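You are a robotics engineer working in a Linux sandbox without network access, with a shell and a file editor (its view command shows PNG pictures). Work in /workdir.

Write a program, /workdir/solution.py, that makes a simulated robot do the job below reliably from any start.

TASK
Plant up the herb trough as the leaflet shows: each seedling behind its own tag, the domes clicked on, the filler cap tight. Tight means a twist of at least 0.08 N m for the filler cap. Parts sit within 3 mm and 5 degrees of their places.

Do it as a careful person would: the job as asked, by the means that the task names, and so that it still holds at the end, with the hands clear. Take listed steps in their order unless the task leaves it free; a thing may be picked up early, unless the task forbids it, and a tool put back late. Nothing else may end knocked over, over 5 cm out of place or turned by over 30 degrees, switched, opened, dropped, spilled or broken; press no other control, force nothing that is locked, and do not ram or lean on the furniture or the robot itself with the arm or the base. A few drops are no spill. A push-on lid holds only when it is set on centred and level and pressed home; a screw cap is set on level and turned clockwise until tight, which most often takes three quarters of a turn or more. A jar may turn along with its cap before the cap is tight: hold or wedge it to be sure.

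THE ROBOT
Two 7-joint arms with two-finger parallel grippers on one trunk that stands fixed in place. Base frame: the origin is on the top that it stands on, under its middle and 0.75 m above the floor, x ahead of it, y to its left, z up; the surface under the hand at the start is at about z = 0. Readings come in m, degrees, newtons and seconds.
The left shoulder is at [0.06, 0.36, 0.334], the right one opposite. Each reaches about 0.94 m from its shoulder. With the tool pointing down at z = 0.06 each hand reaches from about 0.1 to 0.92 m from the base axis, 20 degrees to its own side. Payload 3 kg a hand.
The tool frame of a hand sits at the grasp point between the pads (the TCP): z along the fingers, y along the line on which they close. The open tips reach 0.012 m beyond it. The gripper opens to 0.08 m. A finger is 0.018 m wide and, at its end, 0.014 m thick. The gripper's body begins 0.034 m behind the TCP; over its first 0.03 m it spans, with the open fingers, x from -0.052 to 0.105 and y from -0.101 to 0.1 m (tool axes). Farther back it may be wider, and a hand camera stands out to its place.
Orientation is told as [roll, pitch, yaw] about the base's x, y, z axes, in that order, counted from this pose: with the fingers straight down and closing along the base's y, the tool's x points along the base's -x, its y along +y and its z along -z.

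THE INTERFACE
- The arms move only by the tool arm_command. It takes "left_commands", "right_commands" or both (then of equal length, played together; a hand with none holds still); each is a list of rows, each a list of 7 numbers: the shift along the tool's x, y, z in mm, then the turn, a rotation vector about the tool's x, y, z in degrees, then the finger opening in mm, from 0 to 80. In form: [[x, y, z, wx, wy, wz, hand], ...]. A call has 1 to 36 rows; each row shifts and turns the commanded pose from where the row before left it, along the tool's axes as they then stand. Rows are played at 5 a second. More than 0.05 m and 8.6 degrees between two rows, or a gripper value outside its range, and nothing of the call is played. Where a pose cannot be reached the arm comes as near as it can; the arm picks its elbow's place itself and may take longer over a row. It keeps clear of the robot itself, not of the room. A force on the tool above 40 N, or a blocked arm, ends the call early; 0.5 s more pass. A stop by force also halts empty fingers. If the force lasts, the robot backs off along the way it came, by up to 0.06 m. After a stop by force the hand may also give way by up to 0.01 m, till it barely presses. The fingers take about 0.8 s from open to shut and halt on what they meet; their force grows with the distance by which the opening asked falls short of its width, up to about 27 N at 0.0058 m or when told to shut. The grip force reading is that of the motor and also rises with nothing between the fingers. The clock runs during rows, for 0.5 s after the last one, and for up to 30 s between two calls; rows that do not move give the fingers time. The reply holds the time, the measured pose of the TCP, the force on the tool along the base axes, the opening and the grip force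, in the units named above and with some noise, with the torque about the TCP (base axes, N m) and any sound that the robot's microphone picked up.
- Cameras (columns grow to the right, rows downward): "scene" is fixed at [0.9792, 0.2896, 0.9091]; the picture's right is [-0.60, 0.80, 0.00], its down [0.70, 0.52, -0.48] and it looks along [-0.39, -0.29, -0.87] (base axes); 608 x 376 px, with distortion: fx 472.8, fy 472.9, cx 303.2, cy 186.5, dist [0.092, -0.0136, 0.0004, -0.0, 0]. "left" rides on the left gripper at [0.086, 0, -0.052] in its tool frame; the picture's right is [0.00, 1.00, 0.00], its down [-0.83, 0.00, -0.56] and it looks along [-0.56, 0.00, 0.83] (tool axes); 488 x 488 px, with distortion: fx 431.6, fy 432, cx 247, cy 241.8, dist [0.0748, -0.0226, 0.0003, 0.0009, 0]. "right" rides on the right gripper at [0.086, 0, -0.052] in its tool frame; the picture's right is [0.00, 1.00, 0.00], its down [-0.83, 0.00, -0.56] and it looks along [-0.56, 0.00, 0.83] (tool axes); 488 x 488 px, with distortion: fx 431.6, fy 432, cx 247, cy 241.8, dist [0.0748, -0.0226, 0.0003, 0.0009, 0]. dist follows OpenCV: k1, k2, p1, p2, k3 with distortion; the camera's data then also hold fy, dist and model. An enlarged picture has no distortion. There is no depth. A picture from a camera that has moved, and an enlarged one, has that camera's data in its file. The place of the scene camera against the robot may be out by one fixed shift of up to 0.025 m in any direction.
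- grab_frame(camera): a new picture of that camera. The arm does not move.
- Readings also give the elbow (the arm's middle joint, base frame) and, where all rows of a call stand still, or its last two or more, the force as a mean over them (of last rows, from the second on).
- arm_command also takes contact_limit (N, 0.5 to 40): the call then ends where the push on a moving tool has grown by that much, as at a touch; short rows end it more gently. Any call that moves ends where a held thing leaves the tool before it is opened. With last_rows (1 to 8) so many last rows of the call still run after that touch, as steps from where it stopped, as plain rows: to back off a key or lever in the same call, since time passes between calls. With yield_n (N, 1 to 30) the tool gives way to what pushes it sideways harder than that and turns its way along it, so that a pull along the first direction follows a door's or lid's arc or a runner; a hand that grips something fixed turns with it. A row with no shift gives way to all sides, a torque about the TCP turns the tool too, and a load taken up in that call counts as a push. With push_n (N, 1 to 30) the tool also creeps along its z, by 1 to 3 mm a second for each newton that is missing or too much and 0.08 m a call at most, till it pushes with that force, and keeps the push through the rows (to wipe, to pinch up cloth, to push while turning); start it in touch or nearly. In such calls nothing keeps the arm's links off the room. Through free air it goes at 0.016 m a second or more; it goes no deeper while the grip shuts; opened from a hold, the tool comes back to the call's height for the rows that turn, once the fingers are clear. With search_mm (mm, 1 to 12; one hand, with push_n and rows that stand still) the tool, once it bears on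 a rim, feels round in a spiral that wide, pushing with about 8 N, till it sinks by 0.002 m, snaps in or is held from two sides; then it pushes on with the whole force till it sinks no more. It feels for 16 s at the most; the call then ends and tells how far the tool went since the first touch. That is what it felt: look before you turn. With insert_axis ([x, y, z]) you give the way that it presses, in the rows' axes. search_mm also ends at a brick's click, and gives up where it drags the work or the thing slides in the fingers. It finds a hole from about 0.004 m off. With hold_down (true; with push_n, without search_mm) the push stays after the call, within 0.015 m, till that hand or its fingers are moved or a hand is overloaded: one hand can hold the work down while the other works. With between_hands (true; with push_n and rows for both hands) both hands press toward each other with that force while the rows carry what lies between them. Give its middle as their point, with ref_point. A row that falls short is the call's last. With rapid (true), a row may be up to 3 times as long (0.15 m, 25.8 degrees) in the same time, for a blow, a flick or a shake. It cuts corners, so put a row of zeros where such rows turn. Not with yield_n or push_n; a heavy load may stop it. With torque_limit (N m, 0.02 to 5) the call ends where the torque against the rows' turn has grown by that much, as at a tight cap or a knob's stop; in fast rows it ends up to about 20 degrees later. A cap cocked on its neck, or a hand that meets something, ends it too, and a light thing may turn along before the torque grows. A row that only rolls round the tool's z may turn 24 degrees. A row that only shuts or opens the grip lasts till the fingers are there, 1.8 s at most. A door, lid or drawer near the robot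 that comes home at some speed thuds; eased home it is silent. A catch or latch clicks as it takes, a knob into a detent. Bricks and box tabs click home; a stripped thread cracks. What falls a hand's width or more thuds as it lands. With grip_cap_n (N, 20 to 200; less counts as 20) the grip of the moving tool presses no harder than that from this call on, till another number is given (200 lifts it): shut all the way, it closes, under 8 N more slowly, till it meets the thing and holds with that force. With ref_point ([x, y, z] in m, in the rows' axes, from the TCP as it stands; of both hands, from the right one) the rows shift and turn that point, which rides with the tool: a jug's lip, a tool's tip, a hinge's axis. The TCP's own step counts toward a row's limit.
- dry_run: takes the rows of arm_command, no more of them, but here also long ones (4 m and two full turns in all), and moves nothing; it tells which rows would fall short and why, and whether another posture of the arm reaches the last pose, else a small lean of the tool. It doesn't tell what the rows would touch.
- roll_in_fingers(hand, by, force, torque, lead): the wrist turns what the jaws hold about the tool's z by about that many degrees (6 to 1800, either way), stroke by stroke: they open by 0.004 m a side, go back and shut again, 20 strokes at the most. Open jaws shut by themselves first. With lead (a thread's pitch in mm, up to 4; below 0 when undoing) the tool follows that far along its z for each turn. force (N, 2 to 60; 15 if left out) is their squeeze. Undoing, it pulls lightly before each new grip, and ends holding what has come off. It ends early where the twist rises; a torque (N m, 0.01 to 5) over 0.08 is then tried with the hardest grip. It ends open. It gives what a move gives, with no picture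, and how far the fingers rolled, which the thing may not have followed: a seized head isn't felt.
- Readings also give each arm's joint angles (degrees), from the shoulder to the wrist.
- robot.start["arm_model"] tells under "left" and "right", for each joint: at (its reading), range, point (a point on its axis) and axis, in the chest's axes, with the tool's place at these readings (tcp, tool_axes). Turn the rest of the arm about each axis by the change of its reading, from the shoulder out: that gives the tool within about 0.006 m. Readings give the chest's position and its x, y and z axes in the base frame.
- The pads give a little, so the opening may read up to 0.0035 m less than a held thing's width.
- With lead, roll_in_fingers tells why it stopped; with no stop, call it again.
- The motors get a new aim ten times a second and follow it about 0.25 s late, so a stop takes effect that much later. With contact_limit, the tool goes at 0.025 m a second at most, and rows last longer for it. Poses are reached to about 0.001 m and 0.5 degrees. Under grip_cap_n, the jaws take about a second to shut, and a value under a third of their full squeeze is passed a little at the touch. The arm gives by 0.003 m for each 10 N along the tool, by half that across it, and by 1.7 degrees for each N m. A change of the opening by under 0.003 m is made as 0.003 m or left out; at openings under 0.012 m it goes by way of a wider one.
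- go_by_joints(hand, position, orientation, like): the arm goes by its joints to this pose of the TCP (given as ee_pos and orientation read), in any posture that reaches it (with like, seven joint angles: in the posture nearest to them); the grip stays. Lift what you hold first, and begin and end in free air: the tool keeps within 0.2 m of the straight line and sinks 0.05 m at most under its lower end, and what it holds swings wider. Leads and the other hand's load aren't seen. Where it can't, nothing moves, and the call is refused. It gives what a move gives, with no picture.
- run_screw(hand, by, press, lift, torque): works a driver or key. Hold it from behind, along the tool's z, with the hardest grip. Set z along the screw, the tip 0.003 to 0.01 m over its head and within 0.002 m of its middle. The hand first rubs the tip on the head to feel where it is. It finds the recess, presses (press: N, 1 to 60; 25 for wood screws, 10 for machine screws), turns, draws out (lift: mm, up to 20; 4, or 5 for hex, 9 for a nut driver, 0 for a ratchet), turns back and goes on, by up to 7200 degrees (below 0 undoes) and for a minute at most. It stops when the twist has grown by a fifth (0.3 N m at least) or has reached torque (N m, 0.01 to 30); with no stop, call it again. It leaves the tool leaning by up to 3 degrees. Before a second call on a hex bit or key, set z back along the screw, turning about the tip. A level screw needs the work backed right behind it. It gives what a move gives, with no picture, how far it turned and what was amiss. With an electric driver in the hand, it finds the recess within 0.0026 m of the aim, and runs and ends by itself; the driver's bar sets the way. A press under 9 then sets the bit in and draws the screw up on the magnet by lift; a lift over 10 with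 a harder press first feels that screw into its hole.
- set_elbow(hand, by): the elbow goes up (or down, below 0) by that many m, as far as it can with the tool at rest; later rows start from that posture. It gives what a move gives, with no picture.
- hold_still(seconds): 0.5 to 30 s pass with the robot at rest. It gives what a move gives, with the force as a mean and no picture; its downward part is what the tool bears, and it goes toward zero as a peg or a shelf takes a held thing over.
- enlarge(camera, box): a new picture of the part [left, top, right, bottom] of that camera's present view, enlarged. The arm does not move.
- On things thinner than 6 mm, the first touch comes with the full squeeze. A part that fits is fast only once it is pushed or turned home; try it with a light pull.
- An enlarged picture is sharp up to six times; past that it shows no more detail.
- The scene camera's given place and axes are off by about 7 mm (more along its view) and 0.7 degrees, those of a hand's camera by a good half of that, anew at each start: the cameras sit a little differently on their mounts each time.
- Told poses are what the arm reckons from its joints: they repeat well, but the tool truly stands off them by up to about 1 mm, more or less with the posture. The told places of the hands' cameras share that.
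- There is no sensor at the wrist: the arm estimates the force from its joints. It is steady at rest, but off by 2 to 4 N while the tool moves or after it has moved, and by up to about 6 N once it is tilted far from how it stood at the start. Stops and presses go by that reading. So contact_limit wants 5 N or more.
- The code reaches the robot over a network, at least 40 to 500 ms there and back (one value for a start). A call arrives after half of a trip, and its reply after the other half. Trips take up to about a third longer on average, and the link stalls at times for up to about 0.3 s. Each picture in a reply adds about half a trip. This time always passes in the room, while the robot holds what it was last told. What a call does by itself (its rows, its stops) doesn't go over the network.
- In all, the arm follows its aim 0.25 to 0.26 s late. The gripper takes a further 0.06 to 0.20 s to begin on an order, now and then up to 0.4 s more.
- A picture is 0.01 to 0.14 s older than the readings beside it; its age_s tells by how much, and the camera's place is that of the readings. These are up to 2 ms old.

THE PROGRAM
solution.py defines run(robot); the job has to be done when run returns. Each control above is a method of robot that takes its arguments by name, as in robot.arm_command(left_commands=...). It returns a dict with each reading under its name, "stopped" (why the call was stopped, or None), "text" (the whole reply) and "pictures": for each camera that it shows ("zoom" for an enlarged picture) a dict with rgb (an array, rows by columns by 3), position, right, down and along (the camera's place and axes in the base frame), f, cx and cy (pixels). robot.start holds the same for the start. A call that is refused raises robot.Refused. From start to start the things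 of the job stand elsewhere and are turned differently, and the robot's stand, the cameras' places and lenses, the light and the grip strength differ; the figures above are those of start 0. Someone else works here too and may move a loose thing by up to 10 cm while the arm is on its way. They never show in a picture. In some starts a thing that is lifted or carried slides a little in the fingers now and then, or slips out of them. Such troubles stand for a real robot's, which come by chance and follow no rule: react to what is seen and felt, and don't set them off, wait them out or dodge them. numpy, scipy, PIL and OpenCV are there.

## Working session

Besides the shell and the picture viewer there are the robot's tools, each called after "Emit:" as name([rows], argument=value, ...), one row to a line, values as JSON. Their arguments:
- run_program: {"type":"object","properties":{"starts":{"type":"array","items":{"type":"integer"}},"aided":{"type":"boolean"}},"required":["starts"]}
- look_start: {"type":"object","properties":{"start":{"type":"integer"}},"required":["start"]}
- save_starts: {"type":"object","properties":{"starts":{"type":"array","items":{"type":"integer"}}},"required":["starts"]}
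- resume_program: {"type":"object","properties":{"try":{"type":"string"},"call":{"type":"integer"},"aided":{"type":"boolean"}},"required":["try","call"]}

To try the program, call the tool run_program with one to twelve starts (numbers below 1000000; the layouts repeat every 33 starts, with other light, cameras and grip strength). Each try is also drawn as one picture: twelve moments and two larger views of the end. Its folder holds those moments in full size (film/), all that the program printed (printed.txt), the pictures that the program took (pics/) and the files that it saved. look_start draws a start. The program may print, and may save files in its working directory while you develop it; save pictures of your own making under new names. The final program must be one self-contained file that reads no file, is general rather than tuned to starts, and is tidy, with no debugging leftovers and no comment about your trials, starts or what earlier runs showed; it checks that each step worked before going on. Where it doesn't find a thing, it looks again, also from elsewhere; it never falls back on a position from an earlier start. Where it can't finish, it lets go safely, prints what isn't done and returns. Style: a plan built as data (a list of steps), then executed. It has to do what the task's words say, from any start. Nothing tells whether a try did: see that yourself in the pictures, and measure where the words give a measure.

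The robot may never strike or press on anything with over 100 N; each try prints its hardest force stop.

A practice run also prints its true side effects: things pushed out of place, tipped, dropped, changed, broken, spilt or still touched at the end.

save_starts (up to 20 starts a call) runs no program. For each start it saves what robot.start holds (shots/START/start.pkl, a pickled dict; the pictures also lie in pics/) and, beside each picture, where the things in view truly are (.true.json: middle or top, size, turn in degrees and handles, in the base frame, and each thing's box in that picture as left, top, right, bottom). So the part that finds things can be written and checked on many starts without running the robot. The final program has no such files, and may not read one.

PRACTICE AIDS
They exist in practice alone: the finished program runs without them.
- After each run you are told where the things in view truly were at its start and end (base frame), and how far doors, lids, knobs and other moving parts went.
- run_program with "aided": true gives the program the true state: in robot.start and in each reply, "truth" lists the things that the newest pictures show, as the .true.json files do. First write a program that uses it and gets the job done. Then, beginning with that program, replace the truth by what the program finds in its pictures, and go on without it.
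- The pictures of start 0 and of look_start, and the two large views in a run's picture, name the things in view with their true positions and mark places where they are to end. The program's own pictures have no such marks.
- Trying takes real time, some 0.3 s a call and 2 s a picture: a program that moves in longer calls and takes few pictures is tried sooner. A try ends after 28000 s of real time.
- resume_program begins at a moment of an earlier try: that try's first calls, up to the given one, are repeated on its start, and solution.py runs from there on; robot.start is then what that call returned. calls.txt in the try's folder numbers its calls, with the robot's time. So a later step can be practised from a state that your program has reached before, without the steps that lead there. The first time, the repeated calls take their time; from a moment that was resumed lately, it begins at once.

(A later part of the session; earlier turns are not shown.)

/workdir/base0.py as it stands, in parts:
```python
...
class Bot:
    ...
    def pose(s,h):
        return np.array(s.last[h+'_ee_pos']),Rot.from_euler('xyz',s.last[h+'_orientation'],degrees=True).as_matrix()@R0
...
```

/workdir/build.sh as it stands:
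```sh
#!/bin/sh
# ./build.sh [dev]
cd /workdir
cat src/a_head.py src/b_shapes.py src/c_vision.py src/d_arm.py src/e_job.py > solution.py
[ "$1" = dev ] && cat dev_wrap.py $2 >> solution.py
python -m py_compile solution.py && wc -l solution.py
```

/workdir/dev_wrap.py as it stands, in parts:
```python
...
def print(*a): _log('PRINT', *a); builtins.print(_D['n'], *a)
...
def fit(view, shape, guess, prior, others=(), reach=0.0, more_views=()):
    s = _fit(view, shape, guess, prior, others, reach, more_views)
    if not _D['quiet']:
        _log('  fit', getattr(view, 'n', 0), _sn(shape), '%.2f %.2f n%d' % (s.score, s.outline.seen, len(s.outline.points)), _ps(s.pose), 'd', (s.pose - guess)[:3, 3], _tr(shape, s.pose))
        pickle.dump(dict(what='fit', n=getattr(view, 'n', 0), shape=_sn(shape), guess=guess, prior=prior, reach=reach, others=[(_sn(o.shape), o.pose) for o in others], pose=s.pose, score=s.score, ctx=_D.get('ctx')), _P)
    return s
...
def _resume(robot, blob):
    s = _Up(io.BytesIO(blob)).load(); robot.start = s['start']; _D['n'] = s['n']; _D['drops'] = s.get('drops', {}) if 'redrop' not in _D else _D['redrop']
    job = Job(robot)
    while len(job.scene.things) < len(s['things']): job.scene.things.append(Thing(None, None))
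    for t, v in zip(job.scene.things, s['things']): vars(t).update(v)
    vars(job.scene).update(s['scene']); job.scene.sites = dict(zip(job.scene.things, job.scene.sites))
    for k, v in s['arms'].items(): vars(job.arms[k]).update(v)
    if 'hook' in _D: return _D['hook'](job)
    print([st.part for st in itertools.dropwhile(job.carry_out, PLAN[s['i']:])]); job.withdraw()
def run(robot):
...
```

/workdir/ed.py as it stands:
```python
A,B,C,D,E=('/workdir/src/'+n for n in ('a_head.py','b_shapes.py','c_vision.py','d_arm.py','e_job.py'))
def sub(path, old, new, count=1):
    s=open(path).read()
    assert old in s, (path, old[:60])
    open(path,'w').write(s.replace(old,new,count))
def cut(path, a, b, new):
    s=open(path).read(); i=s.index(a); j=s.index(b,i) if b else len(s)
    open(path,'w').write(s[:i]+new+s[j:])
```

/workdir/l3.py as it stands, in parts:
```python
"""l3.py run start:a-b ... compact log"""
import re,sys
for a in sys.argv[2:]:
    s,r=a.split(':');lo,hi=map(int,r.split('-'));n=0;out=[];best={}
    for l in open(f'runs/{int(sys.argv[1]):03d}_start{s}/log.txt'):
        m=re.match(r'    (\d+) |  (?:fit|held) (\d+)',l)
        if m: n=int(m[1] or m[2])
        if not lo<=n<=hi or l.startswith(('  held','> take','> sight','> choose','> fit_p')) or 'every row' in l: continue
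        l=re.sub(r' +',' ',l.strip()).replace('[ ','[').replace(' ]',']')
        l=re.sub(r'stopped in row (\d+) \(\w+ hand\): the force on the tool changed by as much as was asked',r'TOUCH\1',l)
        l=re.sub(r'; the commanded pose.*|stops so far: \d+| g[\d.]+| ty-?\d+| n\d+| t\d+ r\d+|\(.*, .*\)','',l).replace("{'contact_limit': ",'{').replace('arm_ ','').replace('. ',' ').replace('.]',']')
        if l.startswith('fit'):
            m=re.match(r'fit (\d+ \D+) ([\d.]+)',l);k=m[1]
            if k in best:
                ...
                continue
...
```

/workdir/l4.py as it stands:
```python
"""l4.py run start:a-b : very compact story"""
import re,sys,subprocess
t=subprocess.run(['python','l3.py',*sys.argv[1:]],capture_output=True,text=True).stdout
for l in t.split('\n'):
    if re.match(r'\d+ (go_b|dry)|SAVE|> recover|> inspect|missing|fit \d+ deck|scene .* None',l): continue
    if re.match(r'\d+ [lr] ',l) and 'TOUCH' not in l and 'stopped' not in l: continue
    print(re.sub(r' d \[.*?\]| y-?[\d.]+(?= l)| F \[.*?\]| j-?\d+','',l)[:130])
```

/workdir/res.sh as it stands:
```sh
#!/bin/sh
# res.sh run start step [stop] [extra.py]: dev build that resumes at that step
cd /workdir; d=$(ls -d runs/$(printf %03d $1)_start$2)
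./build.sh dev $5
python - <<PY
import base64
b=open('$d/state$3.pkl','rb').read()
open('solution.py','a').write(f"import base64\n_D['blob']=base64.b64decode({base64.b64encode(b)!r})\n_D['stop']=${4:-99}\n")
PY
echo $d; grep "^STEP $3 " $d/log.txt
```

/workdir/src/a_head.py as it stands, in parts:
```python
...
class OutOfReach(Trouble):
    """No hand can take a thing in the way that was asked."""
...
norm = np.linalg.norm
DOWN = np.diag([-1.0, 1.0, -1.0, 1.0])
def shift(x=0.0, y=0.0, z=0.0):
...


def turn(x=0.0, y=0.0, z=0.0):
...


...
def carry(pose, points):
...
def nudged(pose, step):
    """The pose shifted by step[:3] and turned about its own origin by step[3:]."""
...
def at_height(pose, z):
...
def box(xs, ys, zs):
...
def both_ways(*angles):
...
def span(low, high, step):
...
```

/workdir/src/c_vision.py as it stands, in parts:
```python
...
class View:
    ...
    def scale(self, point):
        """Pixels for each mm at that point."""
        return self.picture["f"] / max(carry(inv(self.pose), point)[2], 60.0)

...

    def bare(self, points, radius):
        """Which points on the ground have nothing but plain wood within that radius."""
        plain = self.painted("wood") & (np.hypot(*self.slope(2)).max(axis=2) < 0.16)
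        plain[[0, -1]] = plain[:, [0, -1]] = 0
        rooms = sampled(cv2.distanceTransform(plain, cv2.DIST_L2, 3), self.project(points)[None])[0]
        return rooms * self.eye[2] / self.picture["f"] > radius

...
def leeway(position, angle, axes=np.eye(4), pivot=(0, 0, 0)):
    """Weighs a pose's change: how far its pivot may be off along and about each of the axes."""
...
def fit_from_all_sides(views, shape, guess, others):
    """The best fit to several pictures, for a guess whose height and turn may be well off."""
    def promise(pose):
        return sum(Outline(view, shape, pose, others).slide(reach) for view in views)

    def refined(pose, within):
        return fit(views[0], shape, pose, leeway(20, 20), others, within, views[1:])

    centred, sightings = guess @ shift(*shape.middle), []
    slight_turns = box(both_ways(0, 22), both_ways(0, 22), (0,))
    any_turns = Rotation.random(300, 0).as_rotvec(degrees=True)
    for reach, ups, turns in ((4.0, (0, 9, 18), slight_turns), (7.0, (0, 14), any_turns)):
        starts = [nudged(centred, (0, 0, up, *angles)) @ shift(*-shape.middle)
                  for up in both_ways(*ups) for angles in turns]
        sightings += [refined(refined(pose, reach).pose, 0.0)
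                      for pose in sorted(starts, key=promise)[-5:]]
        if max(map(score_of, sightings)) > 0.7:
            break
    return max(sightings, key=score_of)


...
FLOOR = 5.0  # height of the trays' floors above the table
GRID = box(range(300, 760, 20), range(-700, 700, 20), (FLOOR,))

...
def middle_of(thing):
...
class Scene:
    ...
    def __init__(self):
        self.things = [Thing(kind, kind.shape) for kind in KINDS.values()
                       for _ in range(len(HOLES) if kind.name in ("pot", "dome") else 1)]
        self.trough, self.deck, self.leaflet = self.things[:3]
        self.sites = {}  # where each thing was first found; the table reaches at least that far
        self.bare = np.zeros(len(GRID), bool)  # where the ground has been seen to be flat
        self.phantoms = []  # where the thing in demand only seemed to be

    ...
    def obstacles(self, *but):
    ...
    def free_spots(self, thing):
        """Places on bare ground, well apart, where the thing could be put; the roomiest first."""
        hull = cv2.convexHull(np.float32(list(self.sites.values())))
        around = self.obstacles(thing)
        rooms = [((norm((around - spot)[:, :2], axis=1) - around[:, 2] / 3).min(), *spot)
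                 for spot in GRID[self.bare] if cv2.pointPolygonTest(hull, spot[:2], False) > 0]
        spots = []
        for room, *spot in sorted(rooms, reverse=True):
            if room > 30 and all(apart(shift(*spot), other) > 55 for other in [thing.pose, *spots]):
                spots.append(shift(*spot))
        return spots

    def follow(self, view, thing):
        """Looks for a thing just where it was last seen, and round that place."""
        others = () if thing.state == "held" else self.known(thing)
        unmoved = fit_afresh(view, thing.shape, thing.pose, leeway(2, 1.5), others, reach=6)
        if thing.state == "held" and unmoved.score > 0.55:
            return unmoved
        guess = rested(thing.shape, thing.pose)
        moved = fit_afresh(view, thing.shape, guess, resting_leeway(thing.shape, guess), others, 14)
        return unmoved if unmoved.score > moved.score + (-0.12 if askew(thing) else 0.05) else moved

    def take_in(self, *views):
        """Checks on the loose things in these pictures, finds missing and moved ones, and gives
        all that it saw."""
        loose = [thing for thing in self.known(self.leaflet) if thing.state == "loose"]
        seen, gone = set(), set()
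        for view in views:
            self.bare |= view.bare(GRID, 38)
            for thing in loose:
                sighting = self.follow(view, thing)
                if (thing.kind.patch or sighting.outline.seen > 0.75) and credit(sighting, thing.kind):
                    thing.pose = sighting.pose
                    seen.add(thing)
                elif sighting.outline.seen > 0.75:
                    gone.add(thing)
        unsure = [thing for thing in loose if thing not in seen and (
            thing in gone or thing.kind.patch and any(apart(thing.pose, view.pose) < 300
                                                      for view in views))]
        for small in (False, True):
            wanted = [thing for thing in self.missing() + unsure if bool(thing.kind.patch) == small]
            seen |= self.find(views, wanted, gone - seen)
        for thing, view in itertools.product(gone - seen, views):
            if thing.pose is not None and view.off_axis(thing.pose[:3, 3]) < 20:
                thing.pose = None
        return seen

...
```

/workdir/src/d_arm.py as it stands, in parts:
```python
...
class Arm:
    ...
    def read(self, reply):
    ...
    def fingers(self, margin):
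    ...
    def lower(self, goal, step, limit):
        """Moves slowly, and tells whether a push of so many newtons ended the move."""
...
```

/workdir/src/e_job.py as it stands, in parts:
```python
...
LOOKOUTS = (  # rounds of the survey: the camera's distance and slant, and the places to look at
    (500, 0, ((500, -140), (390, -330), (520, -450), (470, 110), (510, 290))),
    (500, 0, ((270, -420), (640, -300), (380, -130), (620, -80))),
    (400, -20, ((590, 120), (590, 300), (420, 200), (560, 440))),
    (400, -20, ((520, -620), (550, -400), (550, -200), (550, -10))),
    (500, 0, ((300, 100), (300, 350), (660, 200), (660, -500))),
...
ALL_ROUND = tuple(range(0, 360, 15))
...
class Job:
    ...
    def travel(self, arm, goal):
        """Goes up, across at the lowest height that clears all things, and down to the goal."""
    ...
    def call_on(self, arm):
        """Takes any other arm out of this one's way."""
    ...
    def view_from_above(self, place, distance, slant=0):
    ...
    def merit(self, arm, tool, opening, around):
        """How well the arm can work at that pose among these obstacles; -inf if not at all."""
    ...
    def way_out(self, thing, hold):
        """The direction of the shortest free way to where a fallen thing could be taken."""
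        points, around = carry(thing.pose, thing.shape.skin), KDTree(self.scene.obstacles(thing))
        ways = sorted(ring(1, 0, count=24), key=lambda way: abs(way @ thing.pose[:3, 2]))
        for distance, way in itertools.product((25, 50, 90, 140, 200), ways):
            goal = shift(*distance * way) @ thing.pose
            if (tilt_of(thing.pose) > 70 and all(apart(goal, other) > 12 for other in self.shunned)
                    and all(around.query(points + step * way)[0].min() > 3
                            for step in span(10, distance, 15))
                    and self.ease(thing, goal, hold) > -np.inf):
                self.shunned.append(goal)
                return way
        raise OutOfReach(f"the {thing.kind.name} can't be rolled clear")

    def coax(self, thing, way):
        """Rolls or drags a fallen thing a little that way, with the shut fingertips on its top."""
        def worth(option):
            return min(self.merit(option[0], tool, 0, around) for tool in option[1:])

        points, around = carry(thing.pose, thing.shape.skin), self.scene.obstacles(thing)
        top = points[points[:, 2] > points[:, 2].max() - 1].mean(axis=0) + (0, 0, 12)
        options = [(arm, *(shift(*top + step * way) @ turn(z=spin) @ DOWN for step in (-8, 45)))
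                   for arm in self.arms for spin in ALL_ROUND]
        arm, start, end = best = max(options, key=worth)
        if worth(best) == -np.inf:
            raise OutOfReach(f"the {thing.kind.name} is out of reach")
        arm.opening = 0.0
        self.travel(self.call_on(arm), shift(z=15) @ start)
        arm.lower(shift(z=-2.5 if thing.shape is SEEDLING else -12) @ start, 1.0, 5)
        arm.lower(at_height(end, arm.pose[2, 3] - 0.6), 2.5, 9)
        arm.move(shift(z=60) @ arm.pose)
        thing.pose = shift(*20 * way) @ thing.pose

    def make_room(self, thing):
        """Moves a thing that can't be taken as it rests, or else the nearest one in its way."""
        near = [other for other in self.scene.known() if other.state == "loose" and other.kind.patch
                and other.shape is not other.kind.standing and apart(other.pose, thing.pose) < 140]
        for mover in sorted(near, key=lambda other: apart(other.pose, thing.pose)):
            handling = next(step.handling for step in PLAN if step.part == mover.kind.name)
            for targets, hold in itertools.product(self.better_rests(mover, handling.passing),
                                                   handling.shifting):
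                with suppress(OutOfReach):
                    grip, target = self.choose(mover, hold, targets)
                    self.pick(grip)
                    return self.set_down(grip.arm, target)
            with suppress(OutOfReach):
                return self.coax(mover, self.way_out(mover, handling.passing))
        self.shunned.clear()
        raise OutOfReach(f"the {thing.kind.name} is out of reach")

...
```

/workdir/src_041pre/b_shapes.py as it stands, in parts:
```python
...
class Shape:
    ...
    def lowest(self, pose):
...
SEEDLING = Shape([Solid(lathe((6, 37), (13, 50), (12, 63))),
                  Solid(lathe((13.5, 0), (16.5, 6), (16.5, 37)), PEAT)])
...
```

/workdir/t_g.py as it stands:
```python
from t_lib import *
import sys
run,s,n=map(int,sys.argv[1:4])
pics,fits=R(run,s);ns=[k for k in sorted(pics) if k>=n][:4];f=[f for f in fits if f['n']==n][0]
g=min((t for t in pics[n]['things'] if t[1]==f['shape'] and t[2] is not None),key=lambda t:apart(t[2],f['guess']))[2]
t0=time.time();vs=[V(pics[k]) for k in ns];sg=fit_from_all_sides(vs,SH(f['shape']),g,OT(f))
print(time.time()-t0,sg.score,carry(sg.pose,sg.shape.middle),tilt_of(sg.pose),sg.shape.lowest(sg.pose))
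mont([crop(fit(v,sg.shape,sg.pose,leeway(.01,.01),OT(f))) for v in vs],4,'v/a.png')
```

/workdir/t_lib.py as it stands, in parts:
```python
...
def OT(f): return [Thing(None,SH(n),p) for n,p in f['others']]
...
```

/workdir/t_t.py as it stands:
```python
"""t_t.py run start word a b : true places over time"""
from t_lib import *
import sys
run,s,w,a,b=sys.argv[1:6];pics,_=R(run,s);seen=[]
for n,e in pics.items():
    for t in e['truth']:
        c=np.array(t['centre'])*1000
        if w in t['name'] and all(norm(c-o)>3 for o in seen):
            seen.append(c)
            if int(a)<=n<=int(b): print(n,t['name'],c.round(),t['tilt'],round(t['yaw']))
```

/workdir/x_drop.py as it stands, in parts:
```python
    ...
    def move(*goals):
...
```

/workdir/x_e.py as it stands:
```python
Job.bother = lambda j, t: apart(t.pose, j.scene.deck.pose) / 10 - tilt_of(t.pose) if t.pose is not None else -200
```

```bash
cd /workdir && python t_t.py 51 26 dome 553 2000 | head -30; python l4.py 51 26:553-1500 | grep "^>\|PRINT" | head -40 | tr '\n' ';'; ./res.sh 41 23 c847 11 x_e.py
```

```text
555 clear dome [441. -50.  29.] 90 172
555 clear dome [468. 277.  47.] 0 81
555 clear dome [482. 361.  47.] 0 81
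613 clear dome [425. -68.  29.] 90 -3
632 clear dome [ 418. -115.   28.] 90 -3
675 clear dome [ 416. -123.   29.] 90 -2
695 clear dome [ 400. -139.   29.] 90 -9
710 clear dome [ 411. -151.   29.] 90 -7
727 clear dome [ 373. -147.   29.] 90 -25
750 clear dome [ 379. -163.   29.] 90 -24
785 clear dome [ 422. -187.   29.] 90 155
804 clear dome [ 421. -185.   74.] 90 154
806 clear dome [ 520. -167.  256.] 45 111
821 clear dome [540. 181.  82.] 1 46
823 clear dome [539. 181.  57.] 2 46
829 clear dome [538. 181.  47.] 0 46
840 clear dome [537. 181.  92.] 0 46
842 clear dome [ 513. -158.  184.] 1 -11
844 clear dome [ 514. -158.  163.] 1 -11
852 clear dome [ 513. -157.  105.] 0 -9
> make_room dome;> coax dome;> make_room dome;> coax dome;> make_room dome;> coax dome;> make_room dome;> coax dome;> make_room dome;> coax dome;PRINT dome: the dome is out of reach;> make_room dome;> coax dome;> make_room dome;> coax dome;> make_room dome;> coax dome;> make_room dome;> coax dome;> make_room dome;> coax dome;PRINT dome: the dome is out of reach;> make_room dome;> coax dome;> pick right dome at22 lean90;> hand_over right;> put_back left;> set_down left;> pick left dome at72 lean0;> set_in left dome;> check_seated left dome dome;1990 solution.py
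runs/041_start23
```

```bash
cd /workdir && python - <<'E'
from ed import *
cut(E,"    def coax(self","    def make_room(",'''    def coax(self, thing, way):
        """Moves a fallen thing a little that way with the shut fingers.

        They push it from behind where they have room, and else roll it by its top.
        """
        def worth(option):
            arm, sunk, *tools = option
            return min(self.merit(arm, tool, 0, around) for tool in tools) + sunk

        points, around = carry(thing.pose, thing.shape.skin), self.scene.obstacles(thing)
        top = points[points[:, 2] > points[:, 2].max() - 1].mean(axis=0)
        behind = ((points - top) @ way).min() - 18
        options = [(arm, sunk, *(shift(*top + step * way) @ shift(z=12 - sunk) @ turn(z=spin) @ DOWN
                                 for step in steps))
                   for sunk, steps in ((14, (behind, behind + 60)), (0, (-8, 45)))
                   for arm in self.arms for spin in ALL_ROUND]
        arm, sunk, start, end = best = max(options, key=worth)
        if worth(best) == -np.inf:
            raise OutOfReach(f"the {thing.kind.name} is out of reach")
        arm.opening = 0.0
        self.travel(self.call_on(arm), shift(z=15 + sunk) @ start)
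        arm.lower(shift(z=0 if sunk else -2.5 if thing.shape is SEEDLING else -12) @ start, 1.0, 5)
        arm.lower(at_height(end, arm.pose[2, 3] - 0.6), 2.5, 9)
        arm.move(shift(z=60) @ arm.pose)
        thing.pose = shift(*(20 + 2 * sunk) * way) @ thing.pose

''')
E
./res.sh 41 23 c847 11 x_e.py
```

```text
1997 solution.py
runs/041_start23
```

Emit:
resume_program(try="041_start23", call=847, aided=true)

```text
start 23: the program ran to its end; ended at 3160 s after 176 calls; force stops 0; side effects: none; picture: runs/052_start23/film.png
truly, at the start (base frame, m): herb trough middle [0.503, -0.065, 0.031], turned 97.0 degrees; pot deck middle [0.466, -0.524, 0.022], turned 25.0 degrees; wick pot middle [0.699, -0.204, 0.027], turned -81.0 degrees; basil seedling middle [0.554, 0.248, 0.036], turned 85.0 degrees; basil tag middle [0.641, 0.326, 0.025], turned 85.0 degrees; wick pot middle [0.483, -0.341, 0.032], turned 87.0 degrees; chive seedling middle [0.574, 0.343, 0.038], turned -173.0 degrees; chive tag middle [0.626, 0.157, 0.025], turned 85.0 degrees; wick pot middle [0.565, -0.316, 0.032], turned -168.0 degrees; red kale seedling middle [0.547, 0.164, 0.035], turned 85.0 degrees; red kale tag middle [0.634, 0.241, 0.025], turned 85.0 degrees; filler cap middle [0.487, -0.272, 0.013], turned 87.0 degrees; clear dome middle [0.452, 0.172, 0.047], turned 85.0 degrees; clear dome middle [0.459, 0.257, 0.047], turned 85.0 degrees; clear dome middle [0.467, 0.341, 0.047], turned 85.0 degrees; parts tray middle [0.544, 0.249, 0.012], turned 85.0 degrees
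truly, at the end (base frame, m): herb trough middle [0.503, -0.065, 0.031], turned 97.0 degrees; pot deck middle [0.502, -0.065, 0.067], turned 97.0 degrees; wick pot middle [0.505, -0.155, 0.048], turned -59.0 degrees; basil seedling middle [0.483, 0.096, 0.017], turned 88.0 degrees; basil tag middle [0.654, 0.339, 0.025], turned 81.0 degrees; wick pot middle [0.488, -0.016, 0.048], turned 144.0 degrees; chive seedling middle [0.497, -0.087, 0.081], turned 18.0 degrees; chive tag middle [0.629, 0.171, 0.025], turned 81.0 degrees; wick pot middle [0.497, -0.087, 0.048], turned -151.0 degrees; red kale seedling middle [0.488, -0.015, 0.078], turned 133.0 degrees; red kale tag middle [0.642, 0.255, 0.025], turned 82.0 degrees; filler cap middle [0.487, -0.272, 0.013], turned 87.0 degrees; clear dome middle [0.505, -0.155, 0.105], turned 166.0 degrees; clear dome middle [0.469, 0.28, 0.047], turned 82.0 degrees; clear dome middle [0.481, 0.364, 0.047], turned 82.0 degrees; parts tray middle [0.481, -0.377, 0.007], turned 87.0 degrees
963 dome: the dome is out of reach
CRASH SystemError: dev stop
```

```bash
cd /workdir && python t_t.py 52 23 dome 553 2000 | head -30; python l4.py 52 23:553-1500 | grep "^>\|PRINT" | head -40 | tr '\n' ';'; python t_g.py 41 23 214
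```

```text
849 clear dome [380.   7.  29.] 120 -172
849 clear dome [459. 257.  47.] 0 85
849 clear dome [467. 341.  47.] 0 85
873 clear dome [380.  45.  29.] 120 -153
892 clear dome [384.  60.  29.] 120 -159
913 clear dome [393.  77.  29.] 120 -160
933 clear dome [403.  93.  29.] 120 -167
954 clear dome [395. 126.  29.] 90 109
954 clear dome [469. 280.  47.] 0 82
954 clear dome [481. 364.  47.] 0 82
990 clear dome [396. 125.  73.] 90 110
993 clear dome [480. 179.  82.] 2 -154
995 clear dome [481. 179.  56.] 2 -154
1001 clear dome [482. 180.  47.] 0 -154
1012 clear dome [482. 181.  92.] 0 -154
1014 clear dome [ 503. -157.  182.] 0 165
1016 clear dome [ 504. -156.  162.] 1 166
1023 clear dome [ 505. -155.  105.] 0 166
> make_room dome;> coax dome;> make_room dome;> coax dome;> make_room dome;> coax dome;> make_room dome;> coax dome;> make_room dome;> coax dome;PRINT dome: the dome is out of reach;> make_room dome;> pick left dome at72 lean75;> set_down left;> pick left dome at72 lean0;> set_in left dome;> check_seated left dome dome;11.147167205810547 0.2719759933481649 [477.64 107.85  23.85] 75.08878757619453 1.3644451493278407
```

View /workdir/v/a.png

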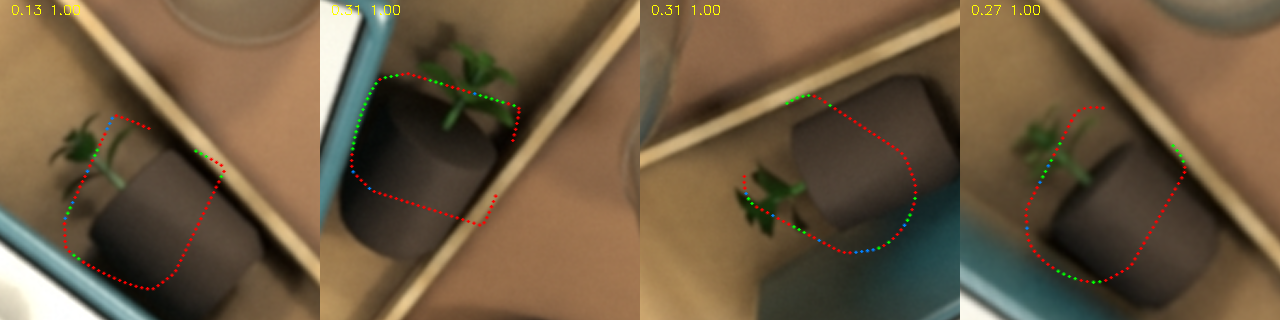

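```bash
cd /workdir && python - <<'E'
from ed import *
sub(C,'''    def bare(self, points, radius):
        """Which points on the ground have nothing but plain wood within that radius."""''','''    def bareness(self, points):
        """How far round each of these points on the ground there is nothing but plain wood."""''')
sub(C,'''self.picture["f"] > radius''','''self.picture["f"]''')
sub(C,"GRID = box(range(300, 760, 20), range(-700, 700, 20), (FLOOR,))","GRID = box(range(250, 760, 10), range(-700, 700, 10), (FLOOR,))")
sub(C,"self.bare = np.zeros(len(GRID), bool)  # where the ground has been seen to be flat","self.bareness = np.zeros(len(GRID))  # how far round each point the ground is flat")
sub(C,"self.bare |= view.bare(GRID, 38)","self.bareness = np.maximum(self.bareness, view.bareness(GRID))")
sub(C,'''                 for spot in GRID[self.bare] if cv2.pointPolygonTest(hull, spot[:2], False) > 0]''','''                 for spot in GRID[self.bareness > 38]
                 if spot[0] > 330 and cv2.pointPolygonTest(hull, spot[:2], False) > 0]''')
sub(C,'''    def follow(self, view, thing):''','''    def way_is_free(self, thing, way):
        """Whether the thing could slide by that much without meeting a rim or another thing."""
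        steps = np.outer(span(15, norm(way), 8), way / norm(way))
        ground = self.bareness[cdist(middle_of(thing) + steps, GRID).argmin(axis=1)]
        if ground.min() < 9 or ground[-1] < 28:
            return False
        points = carry(thing.pose, thing.shape.skin)
        return KDTree(self.obstacles(thing)).query(points + steps[::2, None])[0].min() > 2

    def follow(self, view, thing):''')
cut(E,"        points, around = carry(thing.pose, thing.shape.skin), KDTree","        ways = sorted","")
sub(E,'''                    and all(around.query(points + step * way)[0].min() > 3
                            for step in span(10, distance, 15))
''','''                    and self.scene.way_is_free(thing, distance * way)
''')
sub(C,'''    for reach, ups, turns in ((4.0, (0, 9, 18), slight_turns), (7.0, (0, 14), any_turns)):
        starts = [nudged(centred, (0, 0, up, *angles)) @ shift(*-shape.middle)
                  for up in both_ways(*ups) for angles in turns]''','''    any_heights = np.arange(14, -10 - shape.lowest(guess).clip(5, None), -14)
    for reach, ups, turns in ((4, both_ways(0, 9, 18), slight_turns), (7, any_heights, any_turns)):
        starts = [nudged(centred, (0, 0, up, *angles)) @ shift(*-shape.middle)
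                  for up in ups for angles in turns]''')
E
python t_g.py 41 23 214
python - <<'E'
s=open('/workdir/dev_wrap.py').read()
if 'bareness' not in s:
    s=s.replace("    for k, v in s['arms'].items(): vars(job.arms[k]).update(v)\n","    for k, v in s['arms'].items(): vars(job.arms[k]).update(v)\n    if 'bareness' not in s['scene']: job.scene.take_in(*[job.view_from_above(shift(*p), 500) for p in LOOKOUTS[0][2]])\n")
    open('/workdir/dev_wrap.py','w').write(s)
E
grep -m6 "SAVE c1[5-9]" runs/041_start23/log.txt
```

```text
16.180057525634766 0.3678616039934389 [481.47 101.92  12.41] 89.38516432889604 -4.356979103559333
SAVE c161
```

View /workdir/v/a.png

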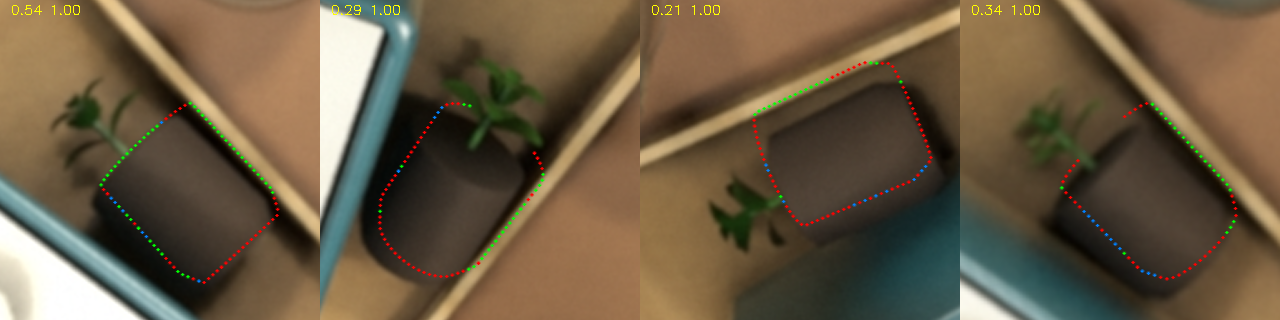

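```bash
cd /workdir && cat t_g.py > t_x.py && cat >> t_x.py <<'E'
for d in box((-4,0,4),(-4,0,4),(0,4)):
    g=fit(vs[0],sg.shape,shift(*d)@sg.pose,leeway(20,20),OT(f),0,vs[1:]);print(d,round(g.score,2),middle_of(g))
g=fit(vs[0],sg.shape,shift(*np.array([483,96,17])-middle_of(sg))@sg.pose,leeway(2,2),OT(f),0,vs[1:]);print(round(g.score,2),middle_of(g))
E
python t_x.py
```

```text
Traceback (most recent call last):
  File "/workdir/t_x.py", line 3, in <module>
    run,s,n=map(int,sys.argv[1:4])
    ^^^^^^^
ValueError: not enough values to unpack (expected 3, got 0)
```

```bash
cd /workdir && cp -r src src_052 && wc -l src/*.py && cat build.sh && cat src/a_head.py src/b_shapes.py
```

```text
  135 src/a_head.py
  168 src/b_shapes.py
  610 src/c_vision.py
  219 src/d_arm.py
  752 src/e_job.py
 1884 total
#!/bin/sh
# ./build.sh [dev]
cd /workdir
cat src/a_head.py src/b_shapes.py src/c_vision.py src/d_arm.py src/e_job.py > solution.py
[ "$1" = dev ] && cat dev_wrap.py $2 >> solution.py
python -m py_compile solution.py && wc -l solution.py
"""Plants up the herb trough: deck, filler cap, pots, seedlings, tags, domes.

Lengths are in mm, angles in degrees, poses are 4 x 4 matrices in the base frame.
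Things are found by colour and located by fitting their edges in the hand cameras' pictures.
"""
import itertools
from contextlib import suppress
from dataclasses import dataclass, field
from functools import cached_property

import cv2
import numpy as np
from scipy.ndimage import gaussian_filter1d
from scipy.spatial import ConvexHull, KDTree
from scipy.spatial.distance import cdist
from scipy.spatial.transform import Rotation


class Trouble(Exception):
    """A step did not go as it should."""


class Stuck(Trouble):
    """A part did not go into its seat, and is still held."""


class Strayed(Stuck):
    """The trough is not where it was."""


class OutOfReach(Trouble):
    """No hand can take a thing in the way that was asked."""


# ---------------------------------------------------------------- geometry

inv = np.linalg.inv
norm = np.linalg.norm
DOWN = np.diag([-1.0, 1.0, -1.0, 1.0])


def shift(x=0.0, y=0.0, z=0.0):
    pose = np.eye(4)
    pose[:3, 3] = x, y, z
    return pose


def turn(x=0.0, y=0.0, z=0.0):
    pose = np.eye(4)
    pose[:3, :3] = cv2.Rodrigues(np.radians([float(x), float(y), float(z)]))[0]
    return pose


def turn_of(pose):
    return Rotation.from_matrix(pose[:3, :3]).as_rotvec(degrees=True)


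def carry(pose, points):
    return np.asarray(points, float) @ pose[:3, :3].T + pose[:3, 3]


def nudged(pose, step):
    """The pose shifted by step[:3] and turned about its own origin by step[3:]."""
    result = turn(*step[3:]) @ pose
    result[:3, 3] = pose[:3, 3] + step[:3]
    return result


def at_height(pose, z):
    return shift(z=z - pose[2, 3]) @ pose


def wrapped(angle):
    return (angle + 180.0) % 360.0 - 180.0


def heading(vector):
    return float(np.degrees(np.arctan2(vector[1], vector[0])))


def tilt_of(pose):
    return float(np.degrees(np.arccos(np.clip(pose[2, 2], -1, 1))))


def swing_between(a, b):
    """The angle between the z axes of two poses."""
    return tilt_of(inv(a) @ b)


def lean_and_yaw(pose):
    """Splits an orientation into a yaw and the lean (a rotation vector) that follows it."""
    axis = np.array([-pose[1, 2], pose[0, 2] + 1e-12, 0.0])
    lean = axis / norm(axis) * tilt_of(pose)
    return lean, heading((turn(*-lean) @ pose)[:, 0])


def yaw_of(pose):
    return lean_and_yaw(pose)[1]


def upright(pose):
    return shift(*pose[:3, 3]) @ turn(z=yaw_of(pose))


def apart(a, b):
    """Distance between two poses as seen from above."""
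    return float(norm(a[:2, 3] - b[:2, 3]))


def ring(radius, z, x=0.0, y=0.0, count=36):
    angles = np.linspace(0, 2 * np.pi, count, endpoint=False)
    return np.c_[x + radius * np.cos(angles), y + radius * np.sin(angles), np.full(count, z)]


def lathe(*profile, x=0.0, y=0.0):
    return np.vstack([ring(radius, z, x, y, 48) for radius, z in profile])


def box(xs, ys, zs):
    return np.array(list(itertools.product(xs, ys, zs)), float)


def frame(x, y, half_x, half_y, z):
    return np.array([[x - half_x, y - half_y, z], [x + half_x, y - half_y, z],
                     [x + half_x, y + half_y, z], [x - half_x, y + half_y, z]], float)


def both_ways(*angles):
    return tuple(sorted({way * angle for angle in angles for way in (1, -1)}))


def span(low, high, step):
    return np.linspace(low, high, int(np.ceil((high - low) / step)) + 1)



# ---------------------------------------------------------------- shapes

def tint(usual, other=None):
    """Weights of log red, green and blue whose sum drops by about 1 across a thing's outline.

    The other weights serve where the thing stands before a quite different background.
    """
    return np.array([usual, other or usual], float)


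WHITE = tint((0.6, 0.3, 0.6))
DARK = tint((-0.6, -0.4, -0.2))
PEAT = tint((-1.0, -0.3, 0.0), (3.0, -1.0, -1.7))
TEAL = tint((-1.2, 0.4, 0.8))
BLUE = tint((-1.0, -0.3, 1.3))
GLASS = tint((-6.0, 1.5, 0.7))
MINT = tint((-2.5, 4.0, -1.5), (-1.0, 2.0, 0.0))
GREEN = tint((-1.5, 2.0, -0.5))
YELLOW = tint((0.0, 2.0, -1.6))
PURPLE = tint((0.0, -2.0, 1.7))


class Solid:
    """A convex piece of a thing; with a tint, its silhouette is looked for in pictures."""

    def __init__(self, points, tint=None):
        hull = ConvexHull(points)
        self.points, self.tint = points[hull.vertices], tint
        self.faces = np.unique(hull.equations.round(4), axis=0)
        self.triangles = points[hull.simplices]

    def entry(self, eye, points, margin):
        """Where each sight line enters, in mm beyond its point; infinite where it misses."""
        lines = points - eye
        rate = lines @ self.faces[:, :3].T + 1e-9
        share = (margin - self.faces[:, :3] @ eye - self.faces[:, 3]) / rate
        enter = np.where(rate < 0, share, 0).max(axis=1)
        leave = np.where(rate > 0, share, np.inf).min(axis=1)
        return np.where(enter < leave, (enter - 1) * norm(lines, axis=1), np.inf)

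    def skin(self, spacing):
        """Points spread over the surface."""
        found = []
        for a, b, c in self.triangles:
            shares = span(0, 1, spacing / max(norm(b - a), norm(c - a)))
            u, v = (grid.ravel() for grid in np.meshgrid(shares, shares))
            found.append((a + np.outer(u, b - a) + np.outer(v, c - a))[u + v < 1.001])
        found = np.vstack(found)
        return found[np.unique((found / spacing).round(), axis=0, return_index=True)[1]]


@dataclass
class Loop:
    """A closed edge, with the tint inside it."""
    points: np.ndarray
    tint: np.ndarray
    wall: float = 0.0  # depth of the wall that drops from it: outside it, or (below 0) inside
    owner: Solid = None


@dataclass(eq=False)
class Shape:
    """The form and look of one kind of thing, about its own origin with z up."""
    solids: list  # the first one bears its paint
    marks: list = field(default_factory=list)  # edges other than silhouettes
    fallen: np.ndarray = field(default_factory=lambda: turn(x=90))  # how it lies on its side

    def __post_init__(self):
        self.corners = np.vstack([solid.points for solid in self.solids])
        self.middle = (self.corners.min(axis=0) + self.corners.max(axis=0)) / 2
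        self.radius = norm(self.corners - self.middle, axis=1).max()

    def lowest(self, pose):
        return carry(pose, self.corners)[:, 2].min()

    def laid(self, pose, ground):
        """The pose moved up or down until the shape touches that level."""
        return shift(z=ground - self.lowest(pose)) @ pose

    @cached_property
    def skin(self):
        return np.vstack([solid.skin(max(3.0, self.radius / 25)) for solid in self.solids])


HOLES = {"basil": -90.0, "chive": -20.0, "red kale": 50.0}
HOLE_Y, SOCKET_Y, NECK_X = 8.0, -38.0, 108.0
DECK_LEVEL = 60.0

TROUGH = Shape([Solid(np.vstack([box((-136, 136), (-52, 52), (0, 62)),
                                 box((-138, 138), (-52, 52), (2, 60)),
                                 box((-136, 136), (-54, 54), (2, 60))]), TEAL)])
LEAFLET = Shape([Solid(np.vstack([frame(0, 0, 210, 96, 0), frame(0, 0, 210, 2, 265)]), WHITE)])
DECK = Shape(
    [Solid(box((-132, 132), (-48, 48), (-4, 0))), Solid(box((12.5, 17.5), (-12, 28), (0, 18))),
     Solid(lathe((11, 0), (11, 10.2), x=NECK_X, y=HOLE_Y)),
     *(Solid(box((x - 7.5, x + 7.5), (-43, -33), (0, 8))) for x in HOLES.values())],
    [Loop(frame(0, 0, 132, 48, 0), WHITE, 4), Loop(ring(7.85, 10.2, NECK_X, HOLE_Y), -WHITE, -4),
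     *(Loop(ring(21.6, 0, x, HOLE_Y), -WHITE, -4) for x in HOLES.values()),
     *(Loop(frame(x, SOCKET_Y, 4.5, 2, 8), -WHITE, -4) for x in HOLES.values())])
CAP = Shape([Solid(lathe((14.6, 0), (14.6, 16)), BLUE)])
POT = Shape([Solid(lathe((28.3, 38.5), (28.3, 42.2)), DARK),
             Solid(lathe((24.6, 42.2), (23.6, 53)), DARK),
             Solid(lathe((16.4, 0), (20.1, 38.5)), DARK)],
            [Loop(ring(19.5, 53), 3 * DARK, -2)], turn(x=73))
SEEDLING = Shape([Solid(lathe((6, 37), (13, 50), (12, 63))),
                  Solid(lathe((13.5, 0), (16.5, 6), (16.5, 37)), PEAT)])
DOME = Shape([Solid(lathe((6.75, 69.4), (6.75, 82.6)), MINT),
              Solid(lathe((25.8, 8), (27.6, 49), (25, 59), (18.2, 65.5), (6.9, 69.4)), GLASS),
              Solid(lathe((27.6, 0), (28.1, 1), (28.1, 8)), GLASS)])
PINCHED = Shape([Solid(solid.points * (1, 0.93, 1), solid.tint) for solid in SEEDLING.solids])
KNOB = Shape([Solid(lathe((6.9, 69.4), (6.9, 82.6)), MINT)])  # what shows clearly of a held dome
RACK = Shape([Solid(box((-10, 10), (-8, 8), (-1, 18)))])


def tag_shape(colour, *more):
    faces = (-1.4, 1.4)
    plate = np.vstack([box((-20, 20), faces, (19.3, 37)), box((-19, 19), faces, (18.3, 38))])
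    return Shape([Solid(plate, colour), Solid(box((-4, 4), faces, (0, 18.3)), colour), *more])


# A paint is a range of log(red / green), log(blue / green) and lightness against the picture's.
PAINTS = {
    "white": ((-0.14, -0.2, 0.12), (0.13, 0.12, 3)), "paper": ((-0.14, -0.19, -0.4), (0.1, 0.1, 3)),
    "teal": ((-2, -0.2, -3), (-0.12, 0.25, 3)), "blue": ((-2, 0.12, -3), (-0.08, 2, 3)),
    "black": ((-0.12, -0.2, -3), (0.1, 0.1, -0.3)), "mint": ((-0.4, -0.36, 0.15), (0.0, 0.03, 3)),
    "green": ((-2, -3, -3), (-0.3, -0.45, 3)), "olive": ((-0.33, -3, -3), (-0.03, -0.5, 3)),
    "purple": ((0.15, 0.12, -3), (2, 2, 3)), "yellow": ((-0.08, -3, -0.6), (0.36, -0.7, 3)),
    "lime": ((-2, -3, -3), (-0.12, -0.35, 3)), "wood": ((0.03, -1.2, -0.5), (0.7, -0.1, 0.6)),
    "peat": ((0.04, -0.3, -3), (0.35, 0.04, -0.35)),
    "glass": ((-0.08, -0.3, -0.25), (0.08, -0.07, 0.25)),
}


@dataclass(eq=False)
class Kind:
    """What a sort of thing looks like."""
    name: str
    shape: Shape
    paint: str
    level: float  # height on the thing at which its paint shows
    patch: float = 0.0  # radius of that patch of paint; none for the large oblong things
    standing: Shape = None  # its shape where it stands in a rack

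    def mark(self, pose):
        """Where its paint shows."""
        return carry(pose, [0, 0, self.level])


KINDS = {kind.name: kind for kind in [
    Kind("trough", TROUGH, "teal", 62), Kind("deck", DECK, "white", 0),
    Kind("leaflet", LEAFLET, "paper", 0), Kind("filler cap", CAP, "blue", 12, 15),
    Kind("pot", POT, "black", 42, 28), Kind("dome", DOME, "mint", 77, 7),
    *(Kind(f"{herb} seedling", SEEDLING, paint, 52, 12)
      for herb, paint in zip(HOLES, ("green", "olive", "purple"))),
    *(Kind(f"{herb} tag", tag_shape(colour), paint, 32, 12, tag_shape(colour, *RACK.solids))
      for herb, paint, colour in zip(HOLES, ("lime", "yellow", "purple"), (GREEN, YELLOW, PURPLE))),
]}
# A fallen seedling or dome may show its body alone.
BODIES = {SEEDLING: Kind("plug", SEEDLING, "peat", 18, 18), DOME: Kind("bell", DOME, "glass", 33, 28)}


@dataclass(eq=False)
class Thing:
    kind: Kind
    shape: Shape
    pose: np.ndarray = None  # None while it is not known where the thing is
    state: str = "loose"  # or "held", "seated" or "fixed"
```

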